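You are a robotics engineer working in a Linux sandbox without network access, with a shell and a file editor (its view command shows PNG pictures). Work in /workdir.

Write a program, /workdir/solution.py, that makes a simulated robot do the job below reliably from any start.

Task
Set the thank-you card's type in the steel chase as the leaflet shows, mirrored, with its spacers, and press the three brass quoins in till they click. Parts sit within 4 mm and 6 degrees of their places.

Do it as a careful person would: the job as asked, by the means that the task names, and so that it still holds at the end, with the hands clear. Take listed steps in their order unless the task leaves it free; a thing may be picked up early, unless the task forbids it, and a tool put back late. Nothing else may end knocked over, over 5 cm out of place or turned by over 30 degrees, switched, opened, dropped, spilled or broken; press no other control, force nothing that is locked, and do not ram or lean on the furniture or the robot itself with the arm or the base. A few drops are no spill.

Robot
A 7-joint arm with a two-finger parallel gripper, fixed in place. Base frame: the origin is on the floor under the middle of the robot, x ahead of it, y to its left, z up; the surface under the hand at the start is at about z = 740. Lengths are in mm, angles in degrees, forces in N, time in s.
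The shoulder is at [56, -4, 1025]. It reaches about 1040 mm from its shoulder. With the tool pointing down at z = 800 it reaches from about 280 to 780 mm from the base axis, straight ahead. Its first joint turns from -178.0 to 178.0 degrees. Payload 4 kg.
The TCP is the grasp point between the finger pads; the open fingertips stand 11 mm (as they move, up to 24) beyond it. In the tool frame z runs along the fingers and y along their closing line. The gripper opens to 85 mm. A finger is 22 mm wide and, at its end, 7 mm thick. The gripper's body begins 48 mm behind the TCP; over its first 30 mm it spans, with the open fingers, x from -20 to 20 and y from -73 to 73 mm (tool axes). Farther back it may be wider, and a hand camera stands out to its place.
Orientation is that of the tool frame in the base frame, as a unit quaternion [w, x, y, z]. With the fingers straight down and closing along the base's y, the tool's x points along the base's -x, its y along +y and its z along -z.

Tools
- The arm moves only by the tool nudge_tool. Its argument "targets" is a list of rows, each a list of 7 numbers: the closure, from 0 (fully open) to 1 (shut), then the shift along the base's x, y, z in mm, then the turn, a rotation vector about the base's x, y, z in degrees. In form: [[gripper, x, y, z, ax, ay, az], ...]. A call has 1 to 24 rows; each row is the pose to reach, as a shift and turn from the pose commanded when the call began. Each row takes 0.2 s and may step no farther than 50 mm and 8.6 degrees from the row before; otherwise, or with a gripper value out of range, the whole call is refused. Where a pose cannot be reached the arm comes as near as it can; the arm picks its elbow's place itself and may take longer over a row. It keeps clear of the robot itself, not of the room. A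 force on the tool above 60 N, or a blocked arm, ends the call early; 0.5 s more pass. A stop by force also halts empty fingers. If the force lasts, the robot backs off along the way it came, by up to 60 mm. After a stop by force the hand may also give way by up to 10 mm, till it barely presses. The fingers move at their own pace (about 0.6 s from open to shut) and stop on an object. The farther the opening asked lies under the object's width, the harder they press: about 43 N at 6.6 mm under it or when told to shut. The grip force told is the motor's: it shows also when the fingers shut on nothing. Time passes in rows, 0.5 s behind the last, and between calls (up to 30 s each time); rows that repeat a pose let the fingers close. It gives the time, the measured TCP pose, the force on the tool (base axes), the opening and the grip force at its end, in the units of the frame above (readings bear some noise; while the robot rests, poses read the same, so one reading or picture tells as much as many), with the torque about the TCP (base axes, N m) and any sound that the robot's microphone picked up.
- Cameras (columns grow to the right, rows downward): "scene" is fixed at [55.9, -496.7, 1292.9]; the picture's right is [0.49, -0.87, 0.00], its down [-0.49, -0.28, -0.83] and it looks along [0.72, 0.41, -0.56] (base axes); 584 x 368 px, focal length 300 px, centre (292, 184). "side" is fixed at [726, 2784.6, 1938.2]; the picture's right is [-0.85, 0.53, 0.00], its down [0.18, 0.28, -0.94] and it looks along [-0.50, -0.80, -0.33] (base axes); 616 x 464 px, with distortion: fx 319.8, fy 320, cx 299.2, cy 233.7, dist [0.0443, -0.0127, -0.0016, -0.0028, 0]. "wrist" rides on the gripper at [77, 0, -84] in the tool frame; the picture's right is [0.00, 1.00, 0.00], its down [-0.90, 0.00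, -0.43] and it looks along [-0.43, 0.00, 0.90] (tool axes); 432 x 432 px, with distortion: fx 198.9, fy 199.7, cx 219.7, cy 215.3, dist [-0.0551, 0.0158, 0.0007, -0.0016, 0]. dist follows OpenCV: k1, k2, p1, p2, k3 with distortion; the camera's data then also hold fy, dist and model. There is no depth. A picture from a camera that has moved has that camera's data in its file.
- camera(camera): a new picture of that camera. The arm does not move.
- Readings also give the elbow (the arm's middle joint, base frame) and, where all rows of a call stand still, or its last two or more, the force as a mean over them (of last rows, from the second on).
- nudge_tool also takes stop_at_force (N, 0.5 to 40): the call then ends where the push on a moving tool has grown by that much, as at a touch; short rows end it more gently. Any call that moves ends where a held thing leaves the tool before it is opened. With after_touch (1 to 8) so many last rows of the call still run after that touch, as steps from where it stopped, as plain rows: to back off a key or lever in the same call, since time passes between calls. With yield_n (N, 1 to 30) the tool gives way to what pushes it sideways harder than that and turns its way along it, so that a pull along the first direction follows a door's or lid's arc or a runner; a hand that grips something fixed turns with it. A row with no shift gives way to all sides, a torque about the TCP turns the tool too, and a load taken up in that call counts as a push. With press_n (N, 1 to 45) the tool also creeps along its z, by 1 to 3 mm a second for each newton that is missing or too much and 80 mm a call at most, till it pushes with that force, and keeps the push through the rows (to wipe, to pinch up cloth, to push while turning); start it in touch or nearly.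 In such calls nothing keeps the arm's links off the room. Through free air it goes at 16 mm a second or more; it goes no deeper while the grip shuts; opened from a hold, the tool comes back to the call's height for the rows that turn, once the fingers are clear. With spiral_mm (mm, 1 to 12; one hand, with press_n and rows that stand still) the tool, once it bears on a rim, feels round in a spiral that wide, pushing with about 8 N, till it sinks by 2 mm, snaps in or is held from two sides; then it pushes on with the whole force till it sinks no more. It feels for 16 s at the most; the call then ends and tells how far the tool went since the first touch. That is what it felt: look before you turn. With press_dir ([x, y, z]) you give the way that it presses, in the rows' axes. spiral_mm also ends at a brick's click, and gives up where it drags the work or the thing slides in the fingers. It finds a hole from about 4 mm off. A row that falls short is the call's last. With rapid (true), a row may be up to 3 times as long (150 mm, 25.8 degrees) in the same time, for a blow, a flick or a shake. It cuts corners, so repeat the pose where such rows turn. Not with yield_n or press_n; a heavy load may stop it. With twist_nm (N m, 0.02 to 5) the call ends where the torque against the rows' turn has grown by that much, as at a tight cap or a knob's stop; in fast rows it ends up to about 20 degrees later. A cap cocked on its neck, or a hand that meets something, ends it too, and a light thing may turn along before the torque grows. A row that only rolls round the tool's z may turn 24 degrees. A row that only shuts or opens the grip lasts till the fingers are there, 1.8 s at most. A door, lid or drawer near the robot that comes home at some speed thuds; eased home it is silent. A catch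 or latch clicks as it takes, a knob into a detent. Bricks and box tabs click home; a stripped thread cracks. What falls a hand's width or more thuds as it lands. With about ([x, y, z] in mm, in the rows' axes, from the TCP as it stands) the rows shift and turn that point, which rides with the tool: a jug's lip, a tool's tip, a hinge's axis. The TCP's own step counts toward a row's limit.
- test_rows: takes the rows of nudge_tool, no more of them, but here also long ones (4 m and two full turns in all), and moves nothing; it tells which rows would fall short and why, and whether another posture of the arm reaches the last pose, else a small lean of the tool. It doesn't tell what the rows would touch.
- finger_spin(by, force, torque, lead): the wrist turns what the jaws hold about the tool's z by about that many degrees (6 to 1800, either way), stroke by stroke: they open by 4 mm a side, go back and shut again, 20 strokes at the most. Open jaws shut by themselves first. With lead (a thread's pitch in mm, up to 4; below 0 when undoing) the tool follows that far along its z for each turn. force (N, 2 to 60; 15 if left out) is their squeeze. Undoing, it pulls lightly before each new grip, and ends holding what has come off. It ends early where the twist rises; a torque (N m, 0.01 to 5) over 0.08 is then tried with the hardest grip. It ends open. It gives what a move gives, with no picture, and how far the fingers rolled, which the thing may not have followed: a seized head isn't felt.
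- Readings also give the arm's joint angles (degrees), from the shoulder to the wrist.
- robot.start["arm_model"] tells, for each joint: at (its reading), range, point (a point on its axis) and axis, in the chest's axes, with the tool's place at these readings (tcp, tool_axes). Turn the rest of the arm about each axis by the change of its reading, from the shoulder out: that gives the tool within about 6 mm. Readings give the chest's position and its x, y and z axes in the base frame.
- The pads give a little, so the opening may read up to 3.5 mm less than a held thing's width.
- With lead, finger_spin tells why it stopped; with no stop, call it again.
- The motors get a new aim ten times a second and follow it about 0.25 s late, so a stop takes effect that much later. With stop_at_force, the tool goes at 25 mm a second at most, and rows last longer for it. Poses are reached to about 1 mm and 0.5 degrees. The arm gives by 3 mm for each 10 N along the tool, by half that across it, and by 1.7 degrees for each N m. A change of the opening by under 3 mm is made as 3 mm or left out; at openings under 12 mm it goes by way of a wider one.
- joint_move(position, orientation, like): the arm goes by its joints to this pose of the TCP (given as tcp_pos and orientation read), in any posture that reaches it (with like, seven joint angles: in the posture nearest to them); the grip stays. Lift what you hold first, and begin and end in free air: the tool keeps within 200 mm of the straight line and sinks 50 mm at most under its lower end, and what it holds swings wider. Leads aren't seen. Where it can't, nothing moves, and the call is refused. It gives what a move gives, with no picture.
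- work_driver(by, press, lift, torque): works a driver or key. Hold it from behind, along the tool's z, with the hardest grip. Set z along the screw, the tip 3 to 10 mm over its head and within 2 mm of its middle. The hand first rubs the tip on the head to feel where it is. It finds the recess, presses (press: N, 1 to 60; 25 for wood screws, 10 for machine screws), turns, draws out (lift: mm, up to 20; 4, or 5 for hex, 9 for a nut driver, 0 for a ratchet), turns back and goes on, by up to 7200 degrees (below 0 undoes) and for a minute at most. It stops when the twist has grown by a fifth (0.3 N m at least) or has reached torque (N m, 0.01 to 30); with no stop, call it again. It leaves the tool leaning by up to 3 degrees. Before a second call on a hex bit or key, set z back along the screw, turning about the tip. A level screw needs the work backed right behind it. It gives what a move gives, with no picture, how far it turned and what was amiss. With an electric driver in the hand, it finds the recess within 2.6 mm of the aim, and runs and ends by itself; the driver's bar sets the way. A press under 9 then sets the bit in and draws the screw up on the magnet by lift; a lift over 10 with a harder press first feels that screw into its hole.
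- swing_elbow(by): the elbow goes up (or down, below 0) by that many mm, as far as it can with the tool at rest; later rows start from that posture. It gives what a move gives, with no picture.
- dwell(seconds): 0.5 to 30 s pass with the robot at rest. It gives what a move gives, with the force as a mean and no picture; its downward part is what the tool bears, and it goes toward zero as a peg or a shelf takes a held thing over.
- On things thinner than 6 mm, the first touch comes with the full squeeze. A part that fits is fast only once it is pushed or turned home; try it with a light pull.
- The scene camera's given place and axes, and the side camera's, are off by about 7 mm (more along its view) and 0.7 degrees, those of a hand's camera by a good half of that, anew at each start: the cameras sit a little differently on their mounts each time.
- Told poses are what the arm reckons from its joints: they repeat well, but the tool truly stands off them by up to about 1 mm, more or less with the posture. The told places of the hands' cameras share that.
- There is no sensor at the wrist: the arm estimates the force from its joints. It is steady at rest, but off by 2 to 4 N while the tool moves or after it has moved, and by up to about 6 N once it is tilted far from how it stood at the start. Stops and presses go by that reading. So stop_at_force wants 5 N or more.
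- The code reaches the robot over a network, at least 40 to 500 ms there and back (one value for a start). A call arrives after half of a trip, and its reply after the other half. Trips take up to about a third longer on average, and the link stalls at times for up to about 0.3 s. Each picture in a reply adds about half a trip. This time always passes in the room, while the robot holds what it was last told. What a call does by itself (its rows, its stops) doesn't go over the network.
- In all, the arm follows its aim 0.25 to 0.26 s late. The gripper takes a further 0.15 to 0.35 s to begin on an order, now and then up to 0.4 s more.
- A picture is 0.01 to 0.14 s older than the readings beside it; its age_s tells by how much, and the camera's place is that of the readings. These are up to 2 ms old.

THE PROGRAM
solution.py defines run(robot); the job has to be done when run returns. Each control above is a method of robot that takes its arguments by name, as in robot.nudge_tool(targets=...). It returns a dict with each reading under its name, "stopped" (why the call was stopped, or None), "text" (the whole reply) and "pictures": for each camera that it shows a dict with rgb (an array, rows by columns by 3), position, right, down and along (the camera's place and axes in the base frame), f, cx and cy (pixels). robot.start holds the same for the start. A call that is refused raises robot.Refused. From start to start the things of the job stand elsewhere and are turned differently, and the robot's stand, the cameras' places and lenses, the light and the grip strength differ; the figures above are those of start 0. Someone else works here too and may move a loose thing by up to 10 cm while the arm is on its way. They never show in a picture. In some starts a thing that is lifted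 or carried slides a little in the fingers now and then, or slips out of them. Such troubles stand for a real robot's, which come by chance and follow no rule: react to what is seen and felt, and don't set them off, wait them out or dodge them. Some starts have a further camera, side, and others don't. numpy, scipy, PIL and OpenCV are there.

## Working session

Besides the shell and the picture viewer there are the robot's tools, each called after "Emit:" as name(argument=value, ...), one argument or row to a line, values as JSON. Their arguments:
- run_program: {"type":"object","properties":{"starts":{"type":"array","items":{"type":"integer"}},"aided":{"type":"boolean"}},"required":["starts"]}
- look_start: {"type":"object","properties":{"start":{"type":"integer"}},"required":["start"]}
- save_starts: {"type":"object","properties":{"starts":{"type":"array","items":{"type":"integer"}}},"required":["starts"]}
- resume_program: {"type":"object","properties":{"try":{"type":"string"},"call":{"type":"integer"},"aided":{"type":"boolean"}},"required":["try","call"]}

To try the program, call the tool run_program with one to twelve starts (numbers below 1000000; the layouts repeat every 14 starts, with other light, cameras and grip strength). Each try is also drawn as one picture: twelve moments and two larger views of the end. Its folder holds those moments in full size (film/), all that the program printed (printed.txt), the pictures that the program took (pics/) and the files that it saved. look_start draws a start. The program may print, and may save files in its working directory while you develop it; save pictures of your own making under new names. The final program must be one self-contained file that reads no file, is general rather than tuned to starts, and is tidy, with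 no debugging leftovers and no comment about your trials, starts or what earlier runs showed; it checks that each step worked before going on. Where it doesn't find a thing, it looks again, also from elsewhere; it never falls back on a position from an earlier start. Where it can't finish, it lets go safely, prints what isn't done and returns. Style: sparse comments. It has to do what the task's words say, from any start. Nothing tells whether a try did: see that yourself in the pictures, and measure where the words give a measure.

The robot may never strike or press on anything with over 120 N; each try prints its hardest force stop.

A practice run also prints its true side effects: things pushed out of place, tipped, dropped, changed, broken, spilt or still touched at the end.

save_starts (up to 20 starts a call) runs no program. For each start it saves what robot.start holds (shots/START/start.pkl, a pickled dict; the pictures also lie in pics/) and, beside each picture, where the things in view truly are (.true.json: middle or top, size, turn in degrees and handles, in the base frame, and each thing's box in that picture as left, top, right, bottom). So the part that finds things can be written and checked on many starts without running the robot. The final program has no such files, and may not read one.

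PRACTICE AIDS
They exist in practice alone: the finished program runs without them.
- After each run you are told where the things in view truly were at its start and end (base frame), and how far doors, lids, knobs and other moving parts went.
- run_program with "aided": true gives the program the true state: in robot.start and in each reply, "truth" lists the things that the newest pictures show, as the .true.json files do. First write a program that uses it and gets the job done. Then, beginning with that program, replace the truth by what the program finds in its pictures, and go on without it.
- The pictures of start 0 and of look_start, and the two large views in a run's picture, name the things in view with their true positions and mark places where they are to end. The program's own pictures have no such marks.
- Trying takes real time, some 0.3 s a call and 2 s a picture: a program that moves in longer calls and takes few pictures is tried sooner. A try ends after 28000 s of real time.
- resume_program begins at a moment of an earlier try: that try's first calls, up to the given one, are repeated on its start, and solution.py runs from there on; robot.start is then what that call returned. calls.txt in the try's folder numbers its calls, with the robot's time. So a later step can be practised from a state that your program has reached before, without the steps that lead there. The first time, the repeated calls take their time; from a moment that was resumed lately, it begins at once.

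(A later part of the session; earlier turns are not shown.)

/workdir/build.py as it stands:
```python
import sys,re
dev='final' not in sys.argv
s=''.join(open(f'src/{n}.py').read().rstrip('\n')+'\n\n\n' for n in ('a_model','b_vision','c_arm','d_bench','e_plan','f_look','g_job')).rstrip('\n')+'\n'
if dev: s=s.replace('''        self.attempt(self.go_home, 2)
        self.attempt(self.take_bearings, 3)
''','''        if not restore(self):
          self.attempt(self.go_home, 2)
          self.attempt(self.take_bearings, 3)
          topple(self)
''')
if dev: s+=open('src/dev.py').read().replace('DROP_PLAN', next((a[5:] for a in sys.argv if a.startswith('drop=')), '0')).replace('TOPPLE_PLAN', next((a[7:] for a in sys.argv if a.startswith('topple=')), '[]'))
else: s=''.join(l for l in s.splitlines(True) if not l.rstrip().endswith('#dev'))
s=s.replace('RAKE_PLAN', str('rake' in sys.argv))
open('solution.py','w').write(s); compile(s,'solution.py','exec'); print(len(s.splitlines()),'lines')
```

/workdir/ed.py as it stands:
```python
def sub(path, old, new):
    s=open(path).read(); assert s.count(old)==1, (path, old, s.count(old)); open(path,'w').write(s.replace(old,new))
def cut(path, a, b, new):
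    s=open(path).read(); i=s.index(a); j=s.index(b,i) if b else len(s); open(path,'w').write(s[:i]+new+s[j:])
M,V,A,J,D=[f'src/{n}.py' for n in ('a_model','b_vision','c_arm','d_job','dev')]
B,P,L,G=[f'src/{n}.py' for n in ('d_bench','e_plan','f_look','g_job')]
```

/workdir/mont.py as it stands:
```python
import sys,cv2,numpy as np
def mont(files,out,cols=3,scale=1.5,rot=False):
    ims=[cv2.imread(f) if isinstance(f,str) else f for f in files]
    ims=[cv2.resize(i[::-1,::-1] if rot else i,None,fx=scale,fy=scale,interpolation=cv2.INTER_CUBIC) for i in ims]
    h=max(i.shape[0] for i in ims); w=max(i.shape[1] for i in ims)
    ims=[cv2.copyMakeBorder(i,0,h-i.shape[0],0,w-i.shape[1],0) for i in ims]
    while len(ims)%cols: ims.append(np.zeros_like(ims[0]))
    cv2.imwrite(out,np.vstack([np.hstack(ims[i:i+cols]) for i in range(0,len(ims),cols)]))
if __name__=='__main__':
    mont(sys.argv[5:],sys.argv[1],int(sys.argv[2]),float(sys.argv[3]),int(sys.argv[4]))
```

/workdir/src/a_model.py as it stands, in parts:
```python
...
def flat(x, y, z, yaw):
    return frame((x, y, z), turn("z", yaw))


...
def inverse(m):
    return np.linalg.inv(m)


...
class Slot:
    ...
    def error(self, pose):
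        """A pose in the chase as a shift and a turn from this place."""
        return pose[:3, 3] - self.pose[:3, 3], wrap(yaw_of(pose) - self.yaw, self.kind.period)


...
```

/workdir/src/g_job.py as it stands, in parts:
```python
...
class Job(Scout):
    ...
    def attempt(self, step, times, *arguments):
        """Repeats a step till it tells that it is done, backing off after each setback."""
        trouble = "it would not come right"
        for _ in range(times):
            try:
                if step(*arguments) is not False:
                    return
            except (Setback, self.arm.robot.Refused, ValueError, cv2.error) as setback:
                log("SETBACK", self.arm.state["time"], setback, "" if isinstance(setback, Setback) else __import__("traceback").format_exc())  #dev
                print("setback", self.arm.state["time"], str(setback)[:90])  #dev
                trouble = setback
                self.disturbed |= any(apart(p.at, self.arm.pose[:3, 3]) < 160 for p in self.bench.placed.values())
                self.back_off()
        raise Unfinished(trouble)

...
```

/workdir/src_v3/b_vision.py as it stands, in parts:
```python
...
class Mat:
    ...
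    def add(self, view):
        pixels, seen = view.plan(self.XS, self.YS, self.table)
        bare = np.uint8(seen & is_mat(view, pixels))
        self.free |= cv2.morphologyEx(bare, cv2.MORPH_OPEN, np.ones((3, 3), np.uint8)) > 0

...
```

View /workdir/runs/036_start77/film.png

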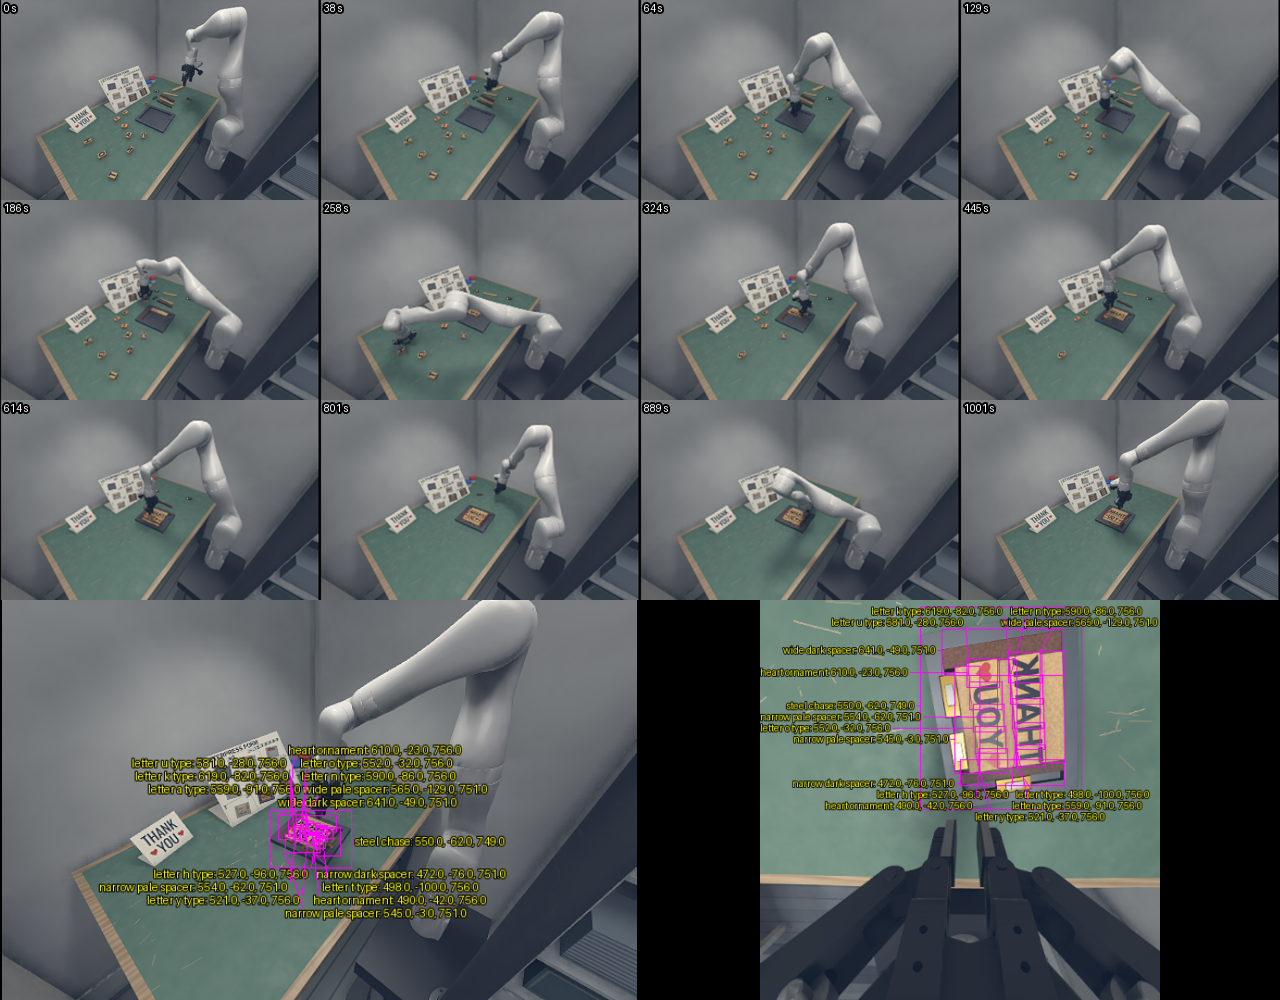

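```bash
cd /workdir && cat > meas36.py <<'E'
import numpy as np, solution as S
names="chase WD ND WP T H A N K NP heart Y O U heart NP".split()
D={
76:"627 -146 -90;628 -54 180;627 -225 0;694 -142 -90;656 -203 -91;656 -174 90;656 -141 -90;656 -110 -90;656 -80 -90;627 -141 90;597 -80 -90;597 -171 -90;597 -139 -90;597 -109 -90;597 -202 -90;567 -141 -90",
77:"550 -62 -171;641 -49 -81;472 -76 -81;565 -129 9;498 -100 -171;527 -96 9;559 -91 -171;590 -86 -171;619 -82 -171;554 -62 9;490 -42 -171;521 -37 -171;552 -32 -171;581 -28 -171;610 -23 -171;545 -3 9",
78:"510 -46 -91;512 46 -1;510 -125 -1;577 -42 -91;539 -103 -91;539 -74 89;539 -41 -91;540 -10 -91;540 19 -91;451 -41 -91;479 -101 -90;480 -71 -90;480 -39 89;481 -9 -91;481 20 -91;510 -41 -91",
79:"446 41 3;354 37 -87;525 45 -87;438 108 -177;501 73 2;472 71 -177;440 70 3;408 68 3;379 67 3;441 40 3;382 8 3;472 12 3;441 11 3;411 9 3;503 14 3;444 -19 3",
80:"638 -164 -87;633 -72 -177;644 -243 -177;705 -156 93;671 -219 -87;669 -190 93;667 -157 -87;665 -126 -87;664 -97 -87;638 -160 93;612 -222 -87;610 -191 -87;608 -159 -87;606 -129 -87;605 -101 -87;579 -163 93",
81:"624 99 -90;625 191 180;625 19 0;692 103 -90;654 42 -90;654 71 -90;654 104 -90;654 135 90;654 164 -90;624 103 90;594 43 -90;594 74 -90;595 105 90;595 135 -90;595 164 -90;565 103 90",
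82:"624 -101 -90;625 -9 -180;625 -181 -180;692 -97 90;654 -158 -90;654 -129 90;654 -96 -90;654 -65 -90;654 -35 -90;565 -97 90;595 -36 -90;595 -126 -90;595 -95 -90;595 -65 -90;595 -158 -90;624 -97 -90",
83:"482 -56 -177;574 -52 93;402 -62 -87;490 -123 -177;426 -89 -177;456 -87 3;488 -85 -177;520 -83 -177;549 -82 -177;486 -56 3;545 -23 -176;455 -28 -177;486 -26 3;516 -24 -177;424 -30 -177;482 3 3",
84:"446 35 -40;377 96 -130;508 -15 50;487 90 -40;509 21 -40;486 40 140;462 61 -40;438 81 -40;416 100 -40;443 38 -40;378 55 -41;446 -3 -40;422 17 140;400 37 -41;470 -24 -40;405 -7 -40",
85:"624 -101 -90;625 -9 180;625 -181 180;692 -97 90;654 -158 -90;654 -129 -90;654 -97 -90;654 -65 90;654 -36 -90;624 -97 -90;595 -36 -90;595 -126 -90;595 -95 90;595 -65 -90;594 -157 -90;565 -97 90",
86:"473 -94 -5;381 -84 -95;552 -100 -95;474 -26 175;532 -70 -5;503 -67 175;471 -64 -5;439 -61 175;410 -59 -5;468 -93 -5;526 -129 -5;495 -126 -5;464 -123 175;434 -120 -5;405 -117 -5;463 -153 -5",
87:"452 -22 -178;544 -20 -88;372 -25 -88;458 -89 2;396 -54 -178;425 -53 -178;457 -51 -178;489 -50 -178;518 -49 -178;456 -22 2;395 6 -178;425 7 -178;457 8 2;487 9 -178;516 10 -178;454 37 2"}
K={"WD":S.WIDE_DARK,"ND":S.NARROW_DARK,"WP":S.WIDE_PALE,"NP":S.NARROW_PALE,**S.TYPE}
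for s,t in D.items():
    r=[list(map(float,x.split())) for x in t.split(";")]
    ch=S.flat(r[0][0],r[0][1],0,r[0][2]); worst=(0,0); used=set()
    for n,(x,y,a) in zip(names[1:],r[1:]):
        p=S.inverse(ch)@S.flat(x,y,4,a)
        e=min(((np.linalg.norm(sl.error(p)[0]),abs(sl.error(p)[1]),i) for i,sl in enumerate(S.FORM) if sl.kind is K[n]))
        used.add(e[2]); worst=(max(worst[0],e[0]),max(worst[1],e[1]))
    print(s,len(used),np.round(worst,1))
E
python3 meas36.py
for s in 76 77 78 79 80 81 82 83 84 85 86 87; do ls runs/036_start$s/pics/*wrist.png | tail -1; done > last.txt; python3 mont.py m_last.png 4 0.9 0 $(cat last.txt); for s in 76 77 78 79 80 81 82 83 84 85 86 87; do cut -d' ' -f4- runs/036_start$s/calls.txt | sort | uniq -c | tr '\n' ';'; echo; done
```

```text
76 15 [1.7 1. ]
77 15 [1.7 0. ]
78 15 [1.6 1. ]
79 15 [1.8 1. ]
80 15 [1.5 0. ]
81 15 [1.2 0. ]
82 15 [1.6 0. ]
83 15 [1.3 1. ]
84 15 [2.2 1. ]
85 15 [1.6 0. ]
86 15 [1.5 0. ]
87 15 [1.1 0. ]
     99 camera;      1 joint_move;    375 nudge_tool;      2 swing_elbow;
    132 camera;      4 joint_move;    465 nudge_tool;      1 swing_elbow;
    117 camera;      1 joint_move;    417 nudge_tool;      4 swing_elbow;
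    103 camera;      1 joint_move;    388 nudge_tool;      4 swing_elbow;
    115 camera;      1 joint_move;    408 nudge_tool;      4 swing_elbow;
     98 camera;      1 joint_move;    365 nudge_tool;      1 swing_elbow;
    105 camera;      1 joint_move;    373 nudge_tool;      5 swing_elbow;
    103 camera;      1 joint_move;    366 nudge_tool;      7 swing_elbow;
    104 camera;      1 joint_move;    397 nudge_tool;      2 swing_elbow;
     99 camera;      1 joint_move;    371 nudge_tool;      3 swing_elbow;
    109 camera;      1 joint_move;    390 nudge_tool;      9 swing_elbow;
    101 camera;      1 joint_move;    370 nudge_tool;      2 swing_elbow;
```

View /workdir/m_last.png

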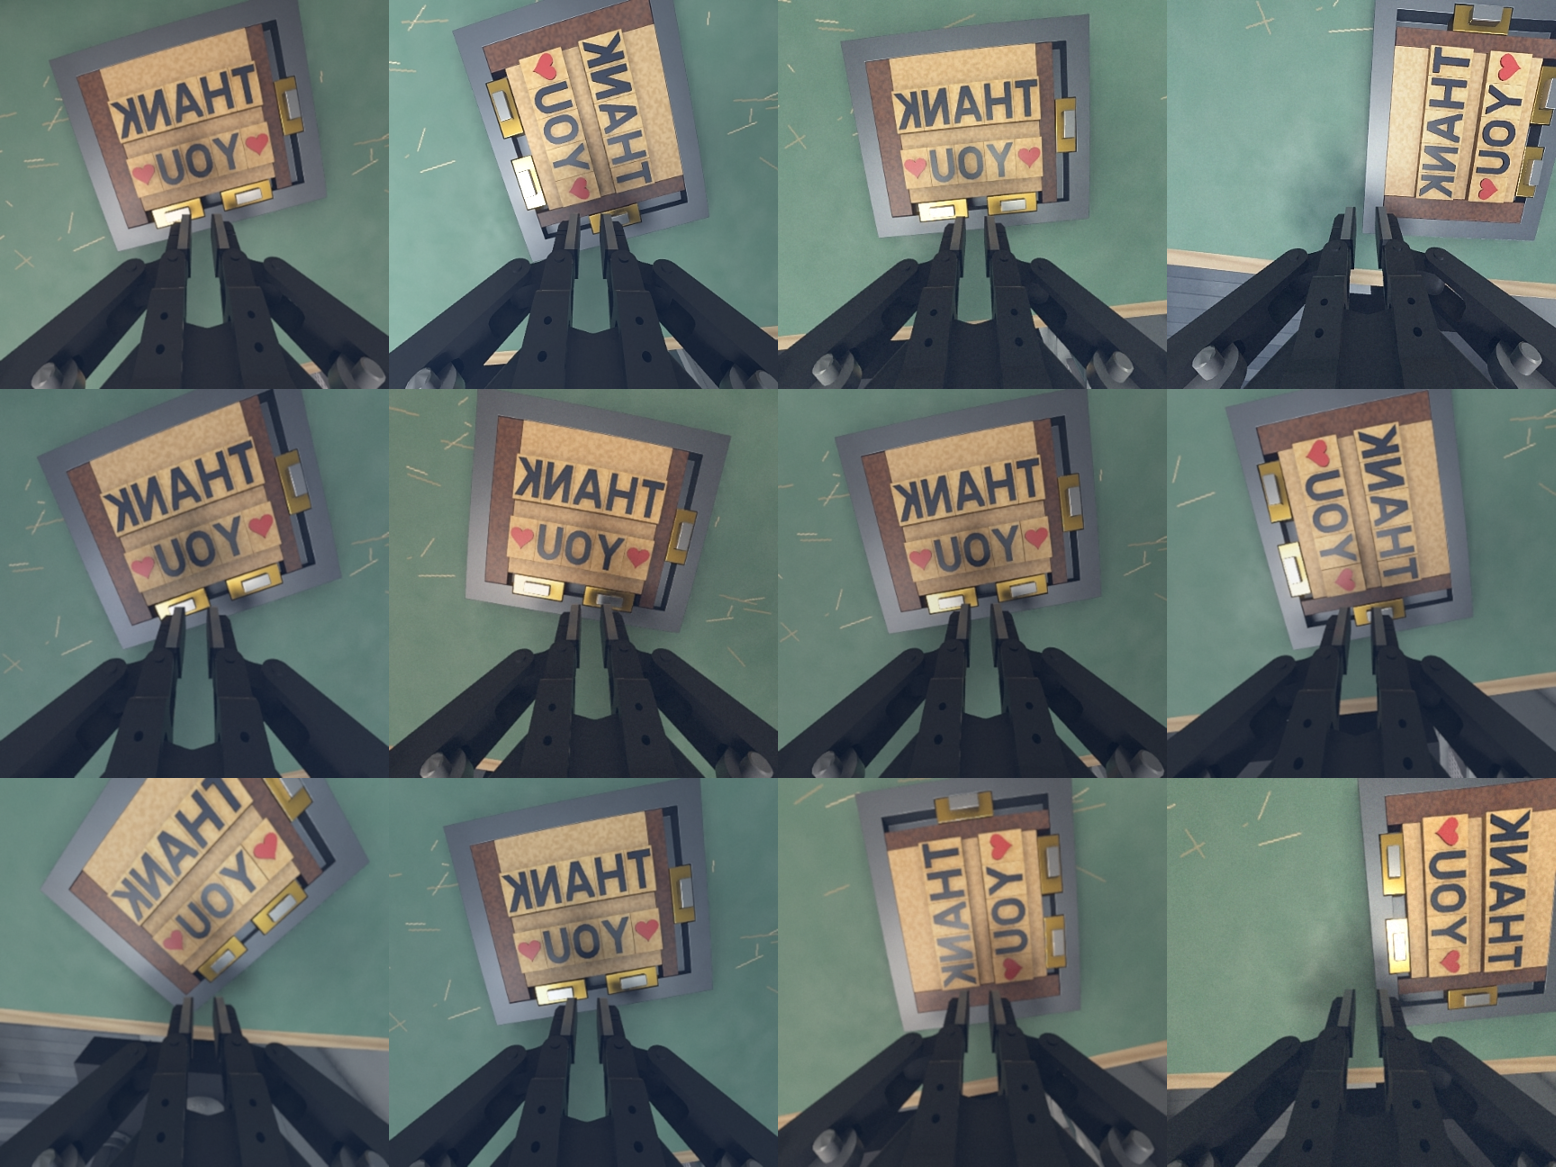

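```bash
cd /workdir && python3 - <<'E'
from ed import *
sub(G,'''                print("setback", self.arm.state["time"], str(setback)[:90])  #dev
''','''                print(f"Setback at {self.arm.state['time']:.0f} s: {setback}.")
''')
E
python3 build.py final && python3 unused.py; awk 'length>120' solution.py; diff final_v1.py solution.py; grep -n '#\|"""' solution.py | grep -v "^[0-9]*:# ----" | sed -n 1,140p | cut -c1-170
```

```text
2028 lines
set()
undefined set()
1959a1960
>                 print(f"Setback at {self.arm.state['time']:.0f} s: {setback}.")
1:"""Sets the thank-you card's type in the chase and locks it with the three quoins.
5:"""
61:    """The distance of two points, seen from above."""
93:    period: int = 180   # the part looks the same after this turn
94:    marks: tuple = ()   # outline of the glyph or knob, then of its hole
128:NARROW = (NARROW_DARK, NARROW_PALE)   # these look the same on their sides; only a grip tells
147:    """Horizontal distance from a rectangle round the origin, below 0 inside."""
153:    """How far points in the chase's frame lie inside its walls."""
164:    beside_type: bool = False   # a finger has to fit between this spacer and the taller type
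172:        """From the type towards the quoins, across this part."""
176:        """A pose in the chase as a shift and a turn from this place."""
181:    """A line is given as it prints, and is set from right to left."""
203:    distance: float = 0.0   # from the camera that saw it
204:    askew: bool = False     # not known to stand upright on the mat or the chase's floor
225:        """The part as it lies, on whichever face: a level frame under its middle, and its extents there."""
246:CAMERA_AXES = (turn("y", -25.48) @ turn("z", 90)).T   # rows: the picture's right, down and ahead in the tool frame
250:    """How far the fingertips stand beyond the TCP."""
255:    """A wrist picture. Colour ratios against the green mat tell things apart; plain mixes locate their edges."""
289:        """A mask of the pixels that these parts take up."""
336:        """Pixels of a level grid (rows along y), and which of them are in sight."""
343:        """Looks across each edge point for the steepest fall of a channel."""
381:    """Rows of point, tangent and the direction in which the channel falls."""
414:    """Alternates between finding edges and moving the model onto them."""
432:    """Whether the wall under each edge of a top face is in sight."""
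449:            # A glyph's flank is as dark as its face, so towards the camera it ends at its foot.
463:    """Polygons as a soft mask on a square grid round the origin (rows along y)."""
490:    """How much of a spacer's face has its colour. In shadow, pale wood comes close to dark."""
503:    """The share of the face's outline that is in sight, and how much of that shows as an edge; the ends count extra."""
516:    """From 0 to 1: how well the picture bears out this part lying free at this pose."""
526:    """A known part as this view shows it, or None if it is not about where it was. Glare may hide its colour."""
536:    """How much of the face's edge towards a direction shows as an edge."""
554:    """The part's face from above and the area to compare; lean is how far its raised mark appears shifted."""
566:    """The best correlation with the part within span of centre, and the pose there."""
591:    """The part that best explains a blob, given as the x and y of its cells."""
608:    """The upright parts that a view shows at one height, and the middles of the blobs that it leaves unexplained."""
643:    """How far the blob at a spot reaches in each of the SIGHTINGS, and in which of them nothing hides its edge."""
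658:    """How much the glyph or knob stands out from its face, or None where that face is turned away."""
670:    """The misfit and the pose of a box whose corners reach as far as the silhouettes do, allowing for blur."""
681:        # Upright faces of brass may mirror the mat, and then drop out of the silhouette.
696:    """A part in any attitude. Lying flat on one of the levels is likelier than leaning on something."""
713:    """Of the ways in which a part fills a box, the one that shows its glyph or knob where the views do."""
726:    """How well the views agree that wood or brass lies at each height (first axis) over each place."""
743:    """A part lying on others, which colour does not tell from them: its face stands above the known heights."""
782:    """The outline against the mat, and the pocket's rim where its dark wall shows."""
811:    """The pose, but for a half turn, at which a steel frame lies within mat."""
835:    """Finds how the camera sits on its mount, and the chase, from views of the empty chase."""
853:    """A map of the cutting mat. Whatever wide area at the back never shows as mat counts as something tall."""
906:    """A step went wrong and may be tried again."""
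910:    """The job cannot be finished."""
914:    """The camera's side faces heading; tilt points the fingers that way, lean across it."""
919:    """The tool's pose that brings one of its points to a place."""
934:    """Points on the hand's surface and between its fingertips, in the tool frame."""
951:        self.held = None   # a Part in the tool frame
952:        self.lost = None   # a Part that is no longer where it was last known
982:        """Of a heading and its opposite, the one that the wrist turns to more easily at a point."""
990:        """The angle between the forearm and the hand with the elbow up, below 0 where the wrist has to flip."""
1001:        """Whether the shoulder or the wrist has turned over, which leaves the joints little room."""
1013:        time.sleep(0.4)   # a picture is older than its readings, so the arm has to be at rest
1017:        self.aim = between(self.aim, self.pose, 0.35)   # rows are relative, so the reckoned aim may drift
1021:        """Goes to a pose in free air by the joints, into the posture with the elbow above the arm."""
1034:        """One row for each pose. Tells why the arm stopped early, if it did."""
1061:        """A move that should meet nothing."""
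1070:        """Poses on a bowed arc round the shoulder, along which the last joint never passes its stop."""
1081:        """Goes to a far pose on the cheapest arc that is no lower than height."""
1113:        self.loose = []     # parts on the mat, or in the chase but not in their places
1114:        self.placed = {}    # slot: part
1115:        self.spots = []     # blobs that no known part explains
1116:        self.refuted = []   # sightings that a closer look or the fingers did not bear out
1128:        """The heights on which a part may lie near a point."""
1136:        """The height of what is known to be at some places, or close beside them."""
1142:        """Whether something is there to bear a part at its height."""
1150:        """Whatever lies in the chase goes with it."""
1162:        """The part may no longer be where it was."""
1170:        """Brings the loose parts and the spots up to date."""
1180:        # A tilted part can look flat from one side: first try to shift it anyway, then look for its true attitude.
1212:        """The least horizontal gap between points and whatever stands as high as they do."""
1232:        """Routes keep away from the tall things, and carry a part over bare mat rather than over others."""
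1247:CARRY = 40.0       # how far above the table a carried part travels
1248:STAND_OFF = 75.0   # how far before a grasp the hand takes its last look
1249:STANDS = ((-25, 0), (-25, 110), (65, 45), (40, -70), (-60, -110), (-150, 0))   # the camera, ahead of a point and aside
1256:    closed: Part        # the part as it will lie between the closed fingers
1261:    exact: bool = False   # fit for setting the part in the chase
1269:    """The hand's attitude that brings a held part nearest to upright, and the angle that is then left."""
1278:        self.tried = []   # grasps that have come to nothing
1284:        """Poses that show a point well above the fingers, from above and from its sides."""
1302:        """The slot's poses, half turns included, that the hand can reach with this hold on the part."""
1309:        """Upright grips across the part, shallow enough for the fingertips to stay above the chase's rim."""
1321:        """Places for the fingertips on a part in any attitude, with the part as the closing fingers square it."""
1335:                # A part that is to be rolled over sideways has to stand out well beyond the fingertips.
1347:        """Grips for moving a part, tilted and askew as far parts need them."""
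1385:        """The tool's pose for laying the held part down where it can be taken again for its slot."""
1419:        """The pose with the fingertips behind a part that no grasp reaches."""
1438:          (590, 22, (-52, -26)), (410, 12, (-60, -30)))   # the camera's radius and tilt, and its bearings
1443:    """Moves the hand over the table and keeps the bench's picture of it up to date."""
1459:        """An empty hand that arrives with the arm twisted comes a second time, out of a plain posture."""
1472:        """Draws the hand up and in, and there brings the arm into a plain posture."""
1490:        """Looks at a point from one side after another, for as long as views are asked for."""
1512:        """How far above a point the fingertips meet something. They stay in touch."""
1523:        """Finds the chase, the camera's true place, the table's height and the loose parts."""
1552:        """Corrects the chase's pose. Where a view does not bear it out, it is sought from higher up."""
1572:        """Looks at a spot from one side after another, till the part is found or there is nothing to explain."""
1593:        """Examines the spots while a part of this kind is unaccounted for. The leaflet's pictures make false ones."""
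1611:        """Looks for a part that has left the place where it was last known."""
1618:        """The loose parts of a kind; with none to be found, it looks all round again."""
1632:ACROSS = np.array([1.0, 0.0, 0.0])   # along the lines of type, from the first wall towards the side quoin
1639:        self.filled = set()      # the slots into which the hand has set a part
1640:        self.locked = set()      # the slots whose quoins have clicked
1641:        self.disturbed = False   # something went wrong near what is set
1642:        self.taken_from = None   # the tool's pose at the last grip
1644:    # ------------------------------------------------------------ fetching
1647:        """Brings the hand before a part for the slot, and plans the grasp from a picture taken there."""
1678:        """Takes a part for the slot. Tells whether the hold is fit for setting it."""
1735:        """Sets the held part down where it was taken up, or as near to there as the arm gets."""
1746:        """Draws a part that no grasp reaches nearer, with the fingertips behind it."""
1759:    # ------------------------------------------------------------ setting
1762:        """The tool's pose that brings the held part to a pose in the chase, as far as the fingertips clear the rim."""
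1767:        """A part that has slid down in the fingers meets the floor early; one that stops higher is on something."""
1803:        """A quoin is moved from side to side as it enters its notch."""
1808:        """A dark spacer is nearly as long as the chase: one end goes in first and finds the wall."""
1819:    # ------------------------------------------------------------ checking and locking
1822:        """Whether a part rests in the chase no farther from its place than this, towards the walls and the quoins."""
1834:        """A part at or near its place as this view shows it, or None. Neighbours hide most of its outline."""
1859:        """Pushes a part against its neighbours if it needs that, and tells whether it did."""
1880:        """Draws a part's side to face with one fingertip. The hand leans so that the other one clears the type."""
1900:        """Feels whether a close-fitting part lies on the floor, and presses a quoin till it clicks."""
1928:        """Looks over all that is set; what seems amiss counts as loose again."""
1939:    # ------------------------------------------------------------ the whole
1953:        """Repeats a step till it tells that it is done, backing off after each setback."""
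1967:        """Takes the next step towards filling a slot. Tells whether it is time for another slot."""
```

```bash
cd /workdir && grep -v "#dev" src/f_look.py
```

```text
# ---------------------------------------------------------------- looking round

SURVEY = ((410, 12, (0, 30, 60)), (590, 22, (52,)), (640, 35, (30,)), (590, 22, (4,)), (730, 35, (-14, -40)),
          (590, 22, (-52, -26)), (410, 12, (-60, -30)))   # the camera's radius and tilt, and its bearings
FRONT_EDGE = (340, 0, (-40, -13, 13, 40))


class Scout:
    """Moves the hand over the table and keeps the bench's picture of it up to date."""

    def __init__(self, robot):
        self.arm, self.bench = Arm(robot), Bench()
        self.plan = Planner(self.arm, self.bench)
        self.mount = np.zeros(6)
        self.surveys = 0
        self.examined = []

    def look(self):
        view = View(self.arm.picture(), self.arm.width, self.mount)
        if self.arm.held:
            view.hide(self.arm.held.moved(self.arm.pose))
        return view

    def travel(self, goal):
        """An empty hand that arrives with the arm twisted comes a second time, out of a plain posture."""
        arm, bench = self.arm, self.bench
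        points = np.vstack([hand_shape(round(arm.opening)), *([arm.held.corners] if arm.held else [])])
        clear = max([bench.table + (CARRY if arm.held else 60), *(part.top + 12 for part in bench.loose)])
        for _ in range(2):
            if arm.flipped and not arm.held:
                self.go_home()
            lowest = min((points @ pose[2, :3]).min() for pose in (arm.aim, goal))
            arm.travel(goal, clear - lowest, lambda pose: bench.passing_cost(pose, arm.held))
            if arm.held or not arm.twisted:
                return

    def go_home(self):
        """Draws the hand up and in, and there brings the arm into a plain posture."""
        arm, table = self.arm, self.bench.table
        radius, bearing = arm.polar(arm.aim[:3, 3])
        raised = shifted(arm.aim, max(0, table + 90 - arm.lowest_tip(arm.aim)) * UP)
        arm.move(raised, frame(arm.spot(min(radius, 520), bearing, table + 260), arm.aim[:3, :3]), step=30)
        bearing = np.clip(bearing, -40, 40)
        for radius, height in (420, 260), (520, 360):
            with suppress(arm.robot.Refused):
                return arm.unwind(frame(arm.spot(radius, bearing, table + height), hand(bearing, 10)))

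    def view_from(self, point, height, heading, tilt):
        pose = hand_at([point[0], point[1], self.bench.table + height], hand(heading, tilt), CAMERA_AT)
        while self.arm.stretch(pose) > WRIST_REACH[1]:
            pose = shifted(pose, -10 * along(self.arm.polar(point)[1]))
        self.travel(pose)
        return self.look()

    def views_of(self, point, first=None):
        """Looks at a point from one side after another, for as long as views are asked for."""
        if first is not None:
            self.travel(first)
            yield self.look()
        self.arm.opening = 14
        for pose in self.plan.stands(point):
            self.travel(pose)
            yield self.look()

    def survey(self):
        self.arm.opening = 14
        offset = (0, 9, -9)[self.surveys % 3]
        rings = (*SURVEY, FRONT_EDGE) if self.surveys else SURVEY
        self.surveys += 1
        return [self.view_from(self.arm.spot(radius, bearing + offset, 0), 300, bearing + offset, tilt)
                for radius, tilt, bearings in rings for bearing in bearings]

    def chase_views(self, chase, stands):
        bearing = self.arm.polar(chase[:3, 3])[1]
        return [self.view_from(chase[:3, 3], height, bearing + roll, tilt) for roll, tilt, height in stands]

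    def touch(self, point, heading, opening=0, above=14):
        """How far above a point the fingertips meet something. They stay in touch."""
        arm = self.arm
        arm.opening = opening
        pose = hand_at(point, hand(heading), fingertip(opening) * UP)
        self.travel(shifted(pose, (above + 8) * UP))
        arm.go(shifted(pose, above * UP))
        if not arm.move(shifted(pose, -9 * UP), step=1.2, stop_at_force=6):
            raise Setback("the fingertips met nothing")
        return arm.pose[2, 3] - pose[2, 3]

    def take_bearings(self):
        """Finds the chase, the camera's true place, the table's height and the loose parts."""
        arm, bench = self.arm, self.bench
        survey = self.survey()
        rough = search_chase(survey, bench.table)
        if rough is None:
            raise Setback("the chase is not in sight")
        views = self.chase_views(rough, ((-110, 10, 230), (-40, 0, 180), (20, 20, 260), (110, 5, 200)))
        chase, mount, share = max((calibrate(views, rough @ flat(0, 0, 0, a), self.mount) for a in (0, 180)),
                                  key=lambda result: result[2])
        if share < 0.85:
            raise Setback("the chase does not match")
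        rise = self.touch(apply(chase, FLOOR * UP), arm.polar(chase[:3, 3])[1], 14, 8)
        arm.go(shifted(arm.aim, 30 * UP))
        if abs(rise) > 5:
            raise Setback("the chase's floor is not where it seemed")
        bench.table = chase[2, 3] + rise
        views += [v for v in survey if v.sees(apply(chase, CHASE_OUTLINE[:, :3])).mean() > 0.3]
        bench.chase, self.mount, _ = calibrate(views, chase, mount, bench.table, (3, 2, 1.5))
        self.take_stock_of([View(v.picture, 14, self.mount) for v in survey])

    def take_stock_of(self, survey):
        bench = self.bench
        bench.mat = Mat(survey, bench.table)
        bench.mat.discount([Part(CHASE, bench.chase)])
        bench.loose, bench.spots, bench.refuted, self.examined = [], [], [], []
        for view in survey:
            bench.take_stock(view, in_chase=self.surveys > 1)

    def follow_chase(self, view):
        """Corrects the chase's pose. Where a view does not bear it out, it is sought from higher up."""
        bench, was = self.bench, self.arm.aim
        chase, share = fit_chase(view, bench.chase, bench.placed)
        if share > 0.6:
            return bench.move_chase(chase)
        views = self.chase_views(bench.chase, ((-30, 10, 230), (30, 10, 230)))
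        starts = [bench.chase]
        if (rough := search_chase(views, bench.table)) is not None:
            starts += [rough, rough @ flat(0, 0, 0, 180)]
        fits = [fit_chase(v, start, bench.placed, (9, 6, 3, 2, 1.5), 0.2) for v in views for start in starts]
        chase, share = max(fits, key=lambda result: result[1] - 0.2 * (abs(yaw_of(bench.local(result[0]))) > 90))
        if share < 0.7:
            raise Setback("the chase is not in sight")
        moved = apart(chase[:3, 3], bench.chase[:3, 3]) > 3 or angle_between(chase, bench.chase) > 2
        bench.move_chase(chase)
        if moved:
            raise Setback("the chase has moved")
        self.travel(was)

    def examine(self, spot, kind):
        """Looks at a spot from one side after another, till the part is found or there is nothing to explain."""
        bench, views = self.bench, []
        for view in self.views_of(spot):
            views.append(view)
            bench.take_stock(view, in_chase=bench.to_chase(spot) < 150)
            near = [s for s in bench.spots if apart(s, spot) < 30]
            if bench.missing(kind) <= 0 or not near and bench.to_chase(spot) > 40:
                return
            spot = near[-1] if near else spot
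        self.examined.append(spot)
        kinds = [kind for kind in dict.fromkeys(slot.kind for slot in FORM) if bench.missing(kind) > 0]
        finders = [lambda: locate(views, spot, kinds, bench.parts, bench.levels(spot), 1 + self.surveys)]
        gap = min([bench.to_chase(spot), *(p.gap_to(spot) for p in bench.loose)]) - kind.size[0] / 2
        if gap < 30:
            finders.insert(int(gap > 0), lambda: locate_on_top(views, spot, kinds, bench.top_at))
        for finder in finders if len(views) > 1 else ():
            if (part := finder()) and bench.could_rest(part):
                bench.replace(None, part)
                return bench.tidy_spots()

    def search(self, kind, near=None):
        """Examines the spots while a part of this kind is unaccounted for. The leaflet's pictures make false ones."""
        bench = self.bench
        middle = apply(bench.chase, RIM * UP)

        def unlikeliness(spot):
            to_tall = bench.mat.read(bench.mat.to_tall, spot)
            if near is not None:
                return apart(spot, near) + 150 * (to_tall < 5)
            return 100 - min(to_tall, 100) + 200 * (to_tall < 15 and self.surveys < 3) + 150 * (spot is middle)

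        for _ in range(5):
            spots = [s for s in (*bench.spots, middle)
                     if unlikeliness(s) < 260 and all(apart(s, e) > 35 for e in self.examined)]
            if bench.missing(kind) <= 0 or not spots:
                return
            self.examine(min(spots, key=unlikeliness), kind)

    def seek(self, part):
        """Looks for a part that has left the place where it was last known."""
        self.bench.doubt(part)
        self.bench.refuted.append(part)
        self.examined = []
        self.search(part.kind, part.at)

    def find(self, kind):
        """The loose parts of a kind; with none to be found, it looks all round again."""
        while True:
            self.search(kind)
            if parts := [p for p in self.bench.loose if p.kind is kind]:
                return parts
            if self.surveys > 3:
                raise Unfinished(f"the {kind.name} cannot be found within reach")
            self.take_stock_of(self.survey())
```

```bash
cd /workdir && cp solution.py final_v2.py && md5sum solution.py
```

```text
2dbdab0cbcb9e9ea12ece5f2d7506f13  solution.py
```

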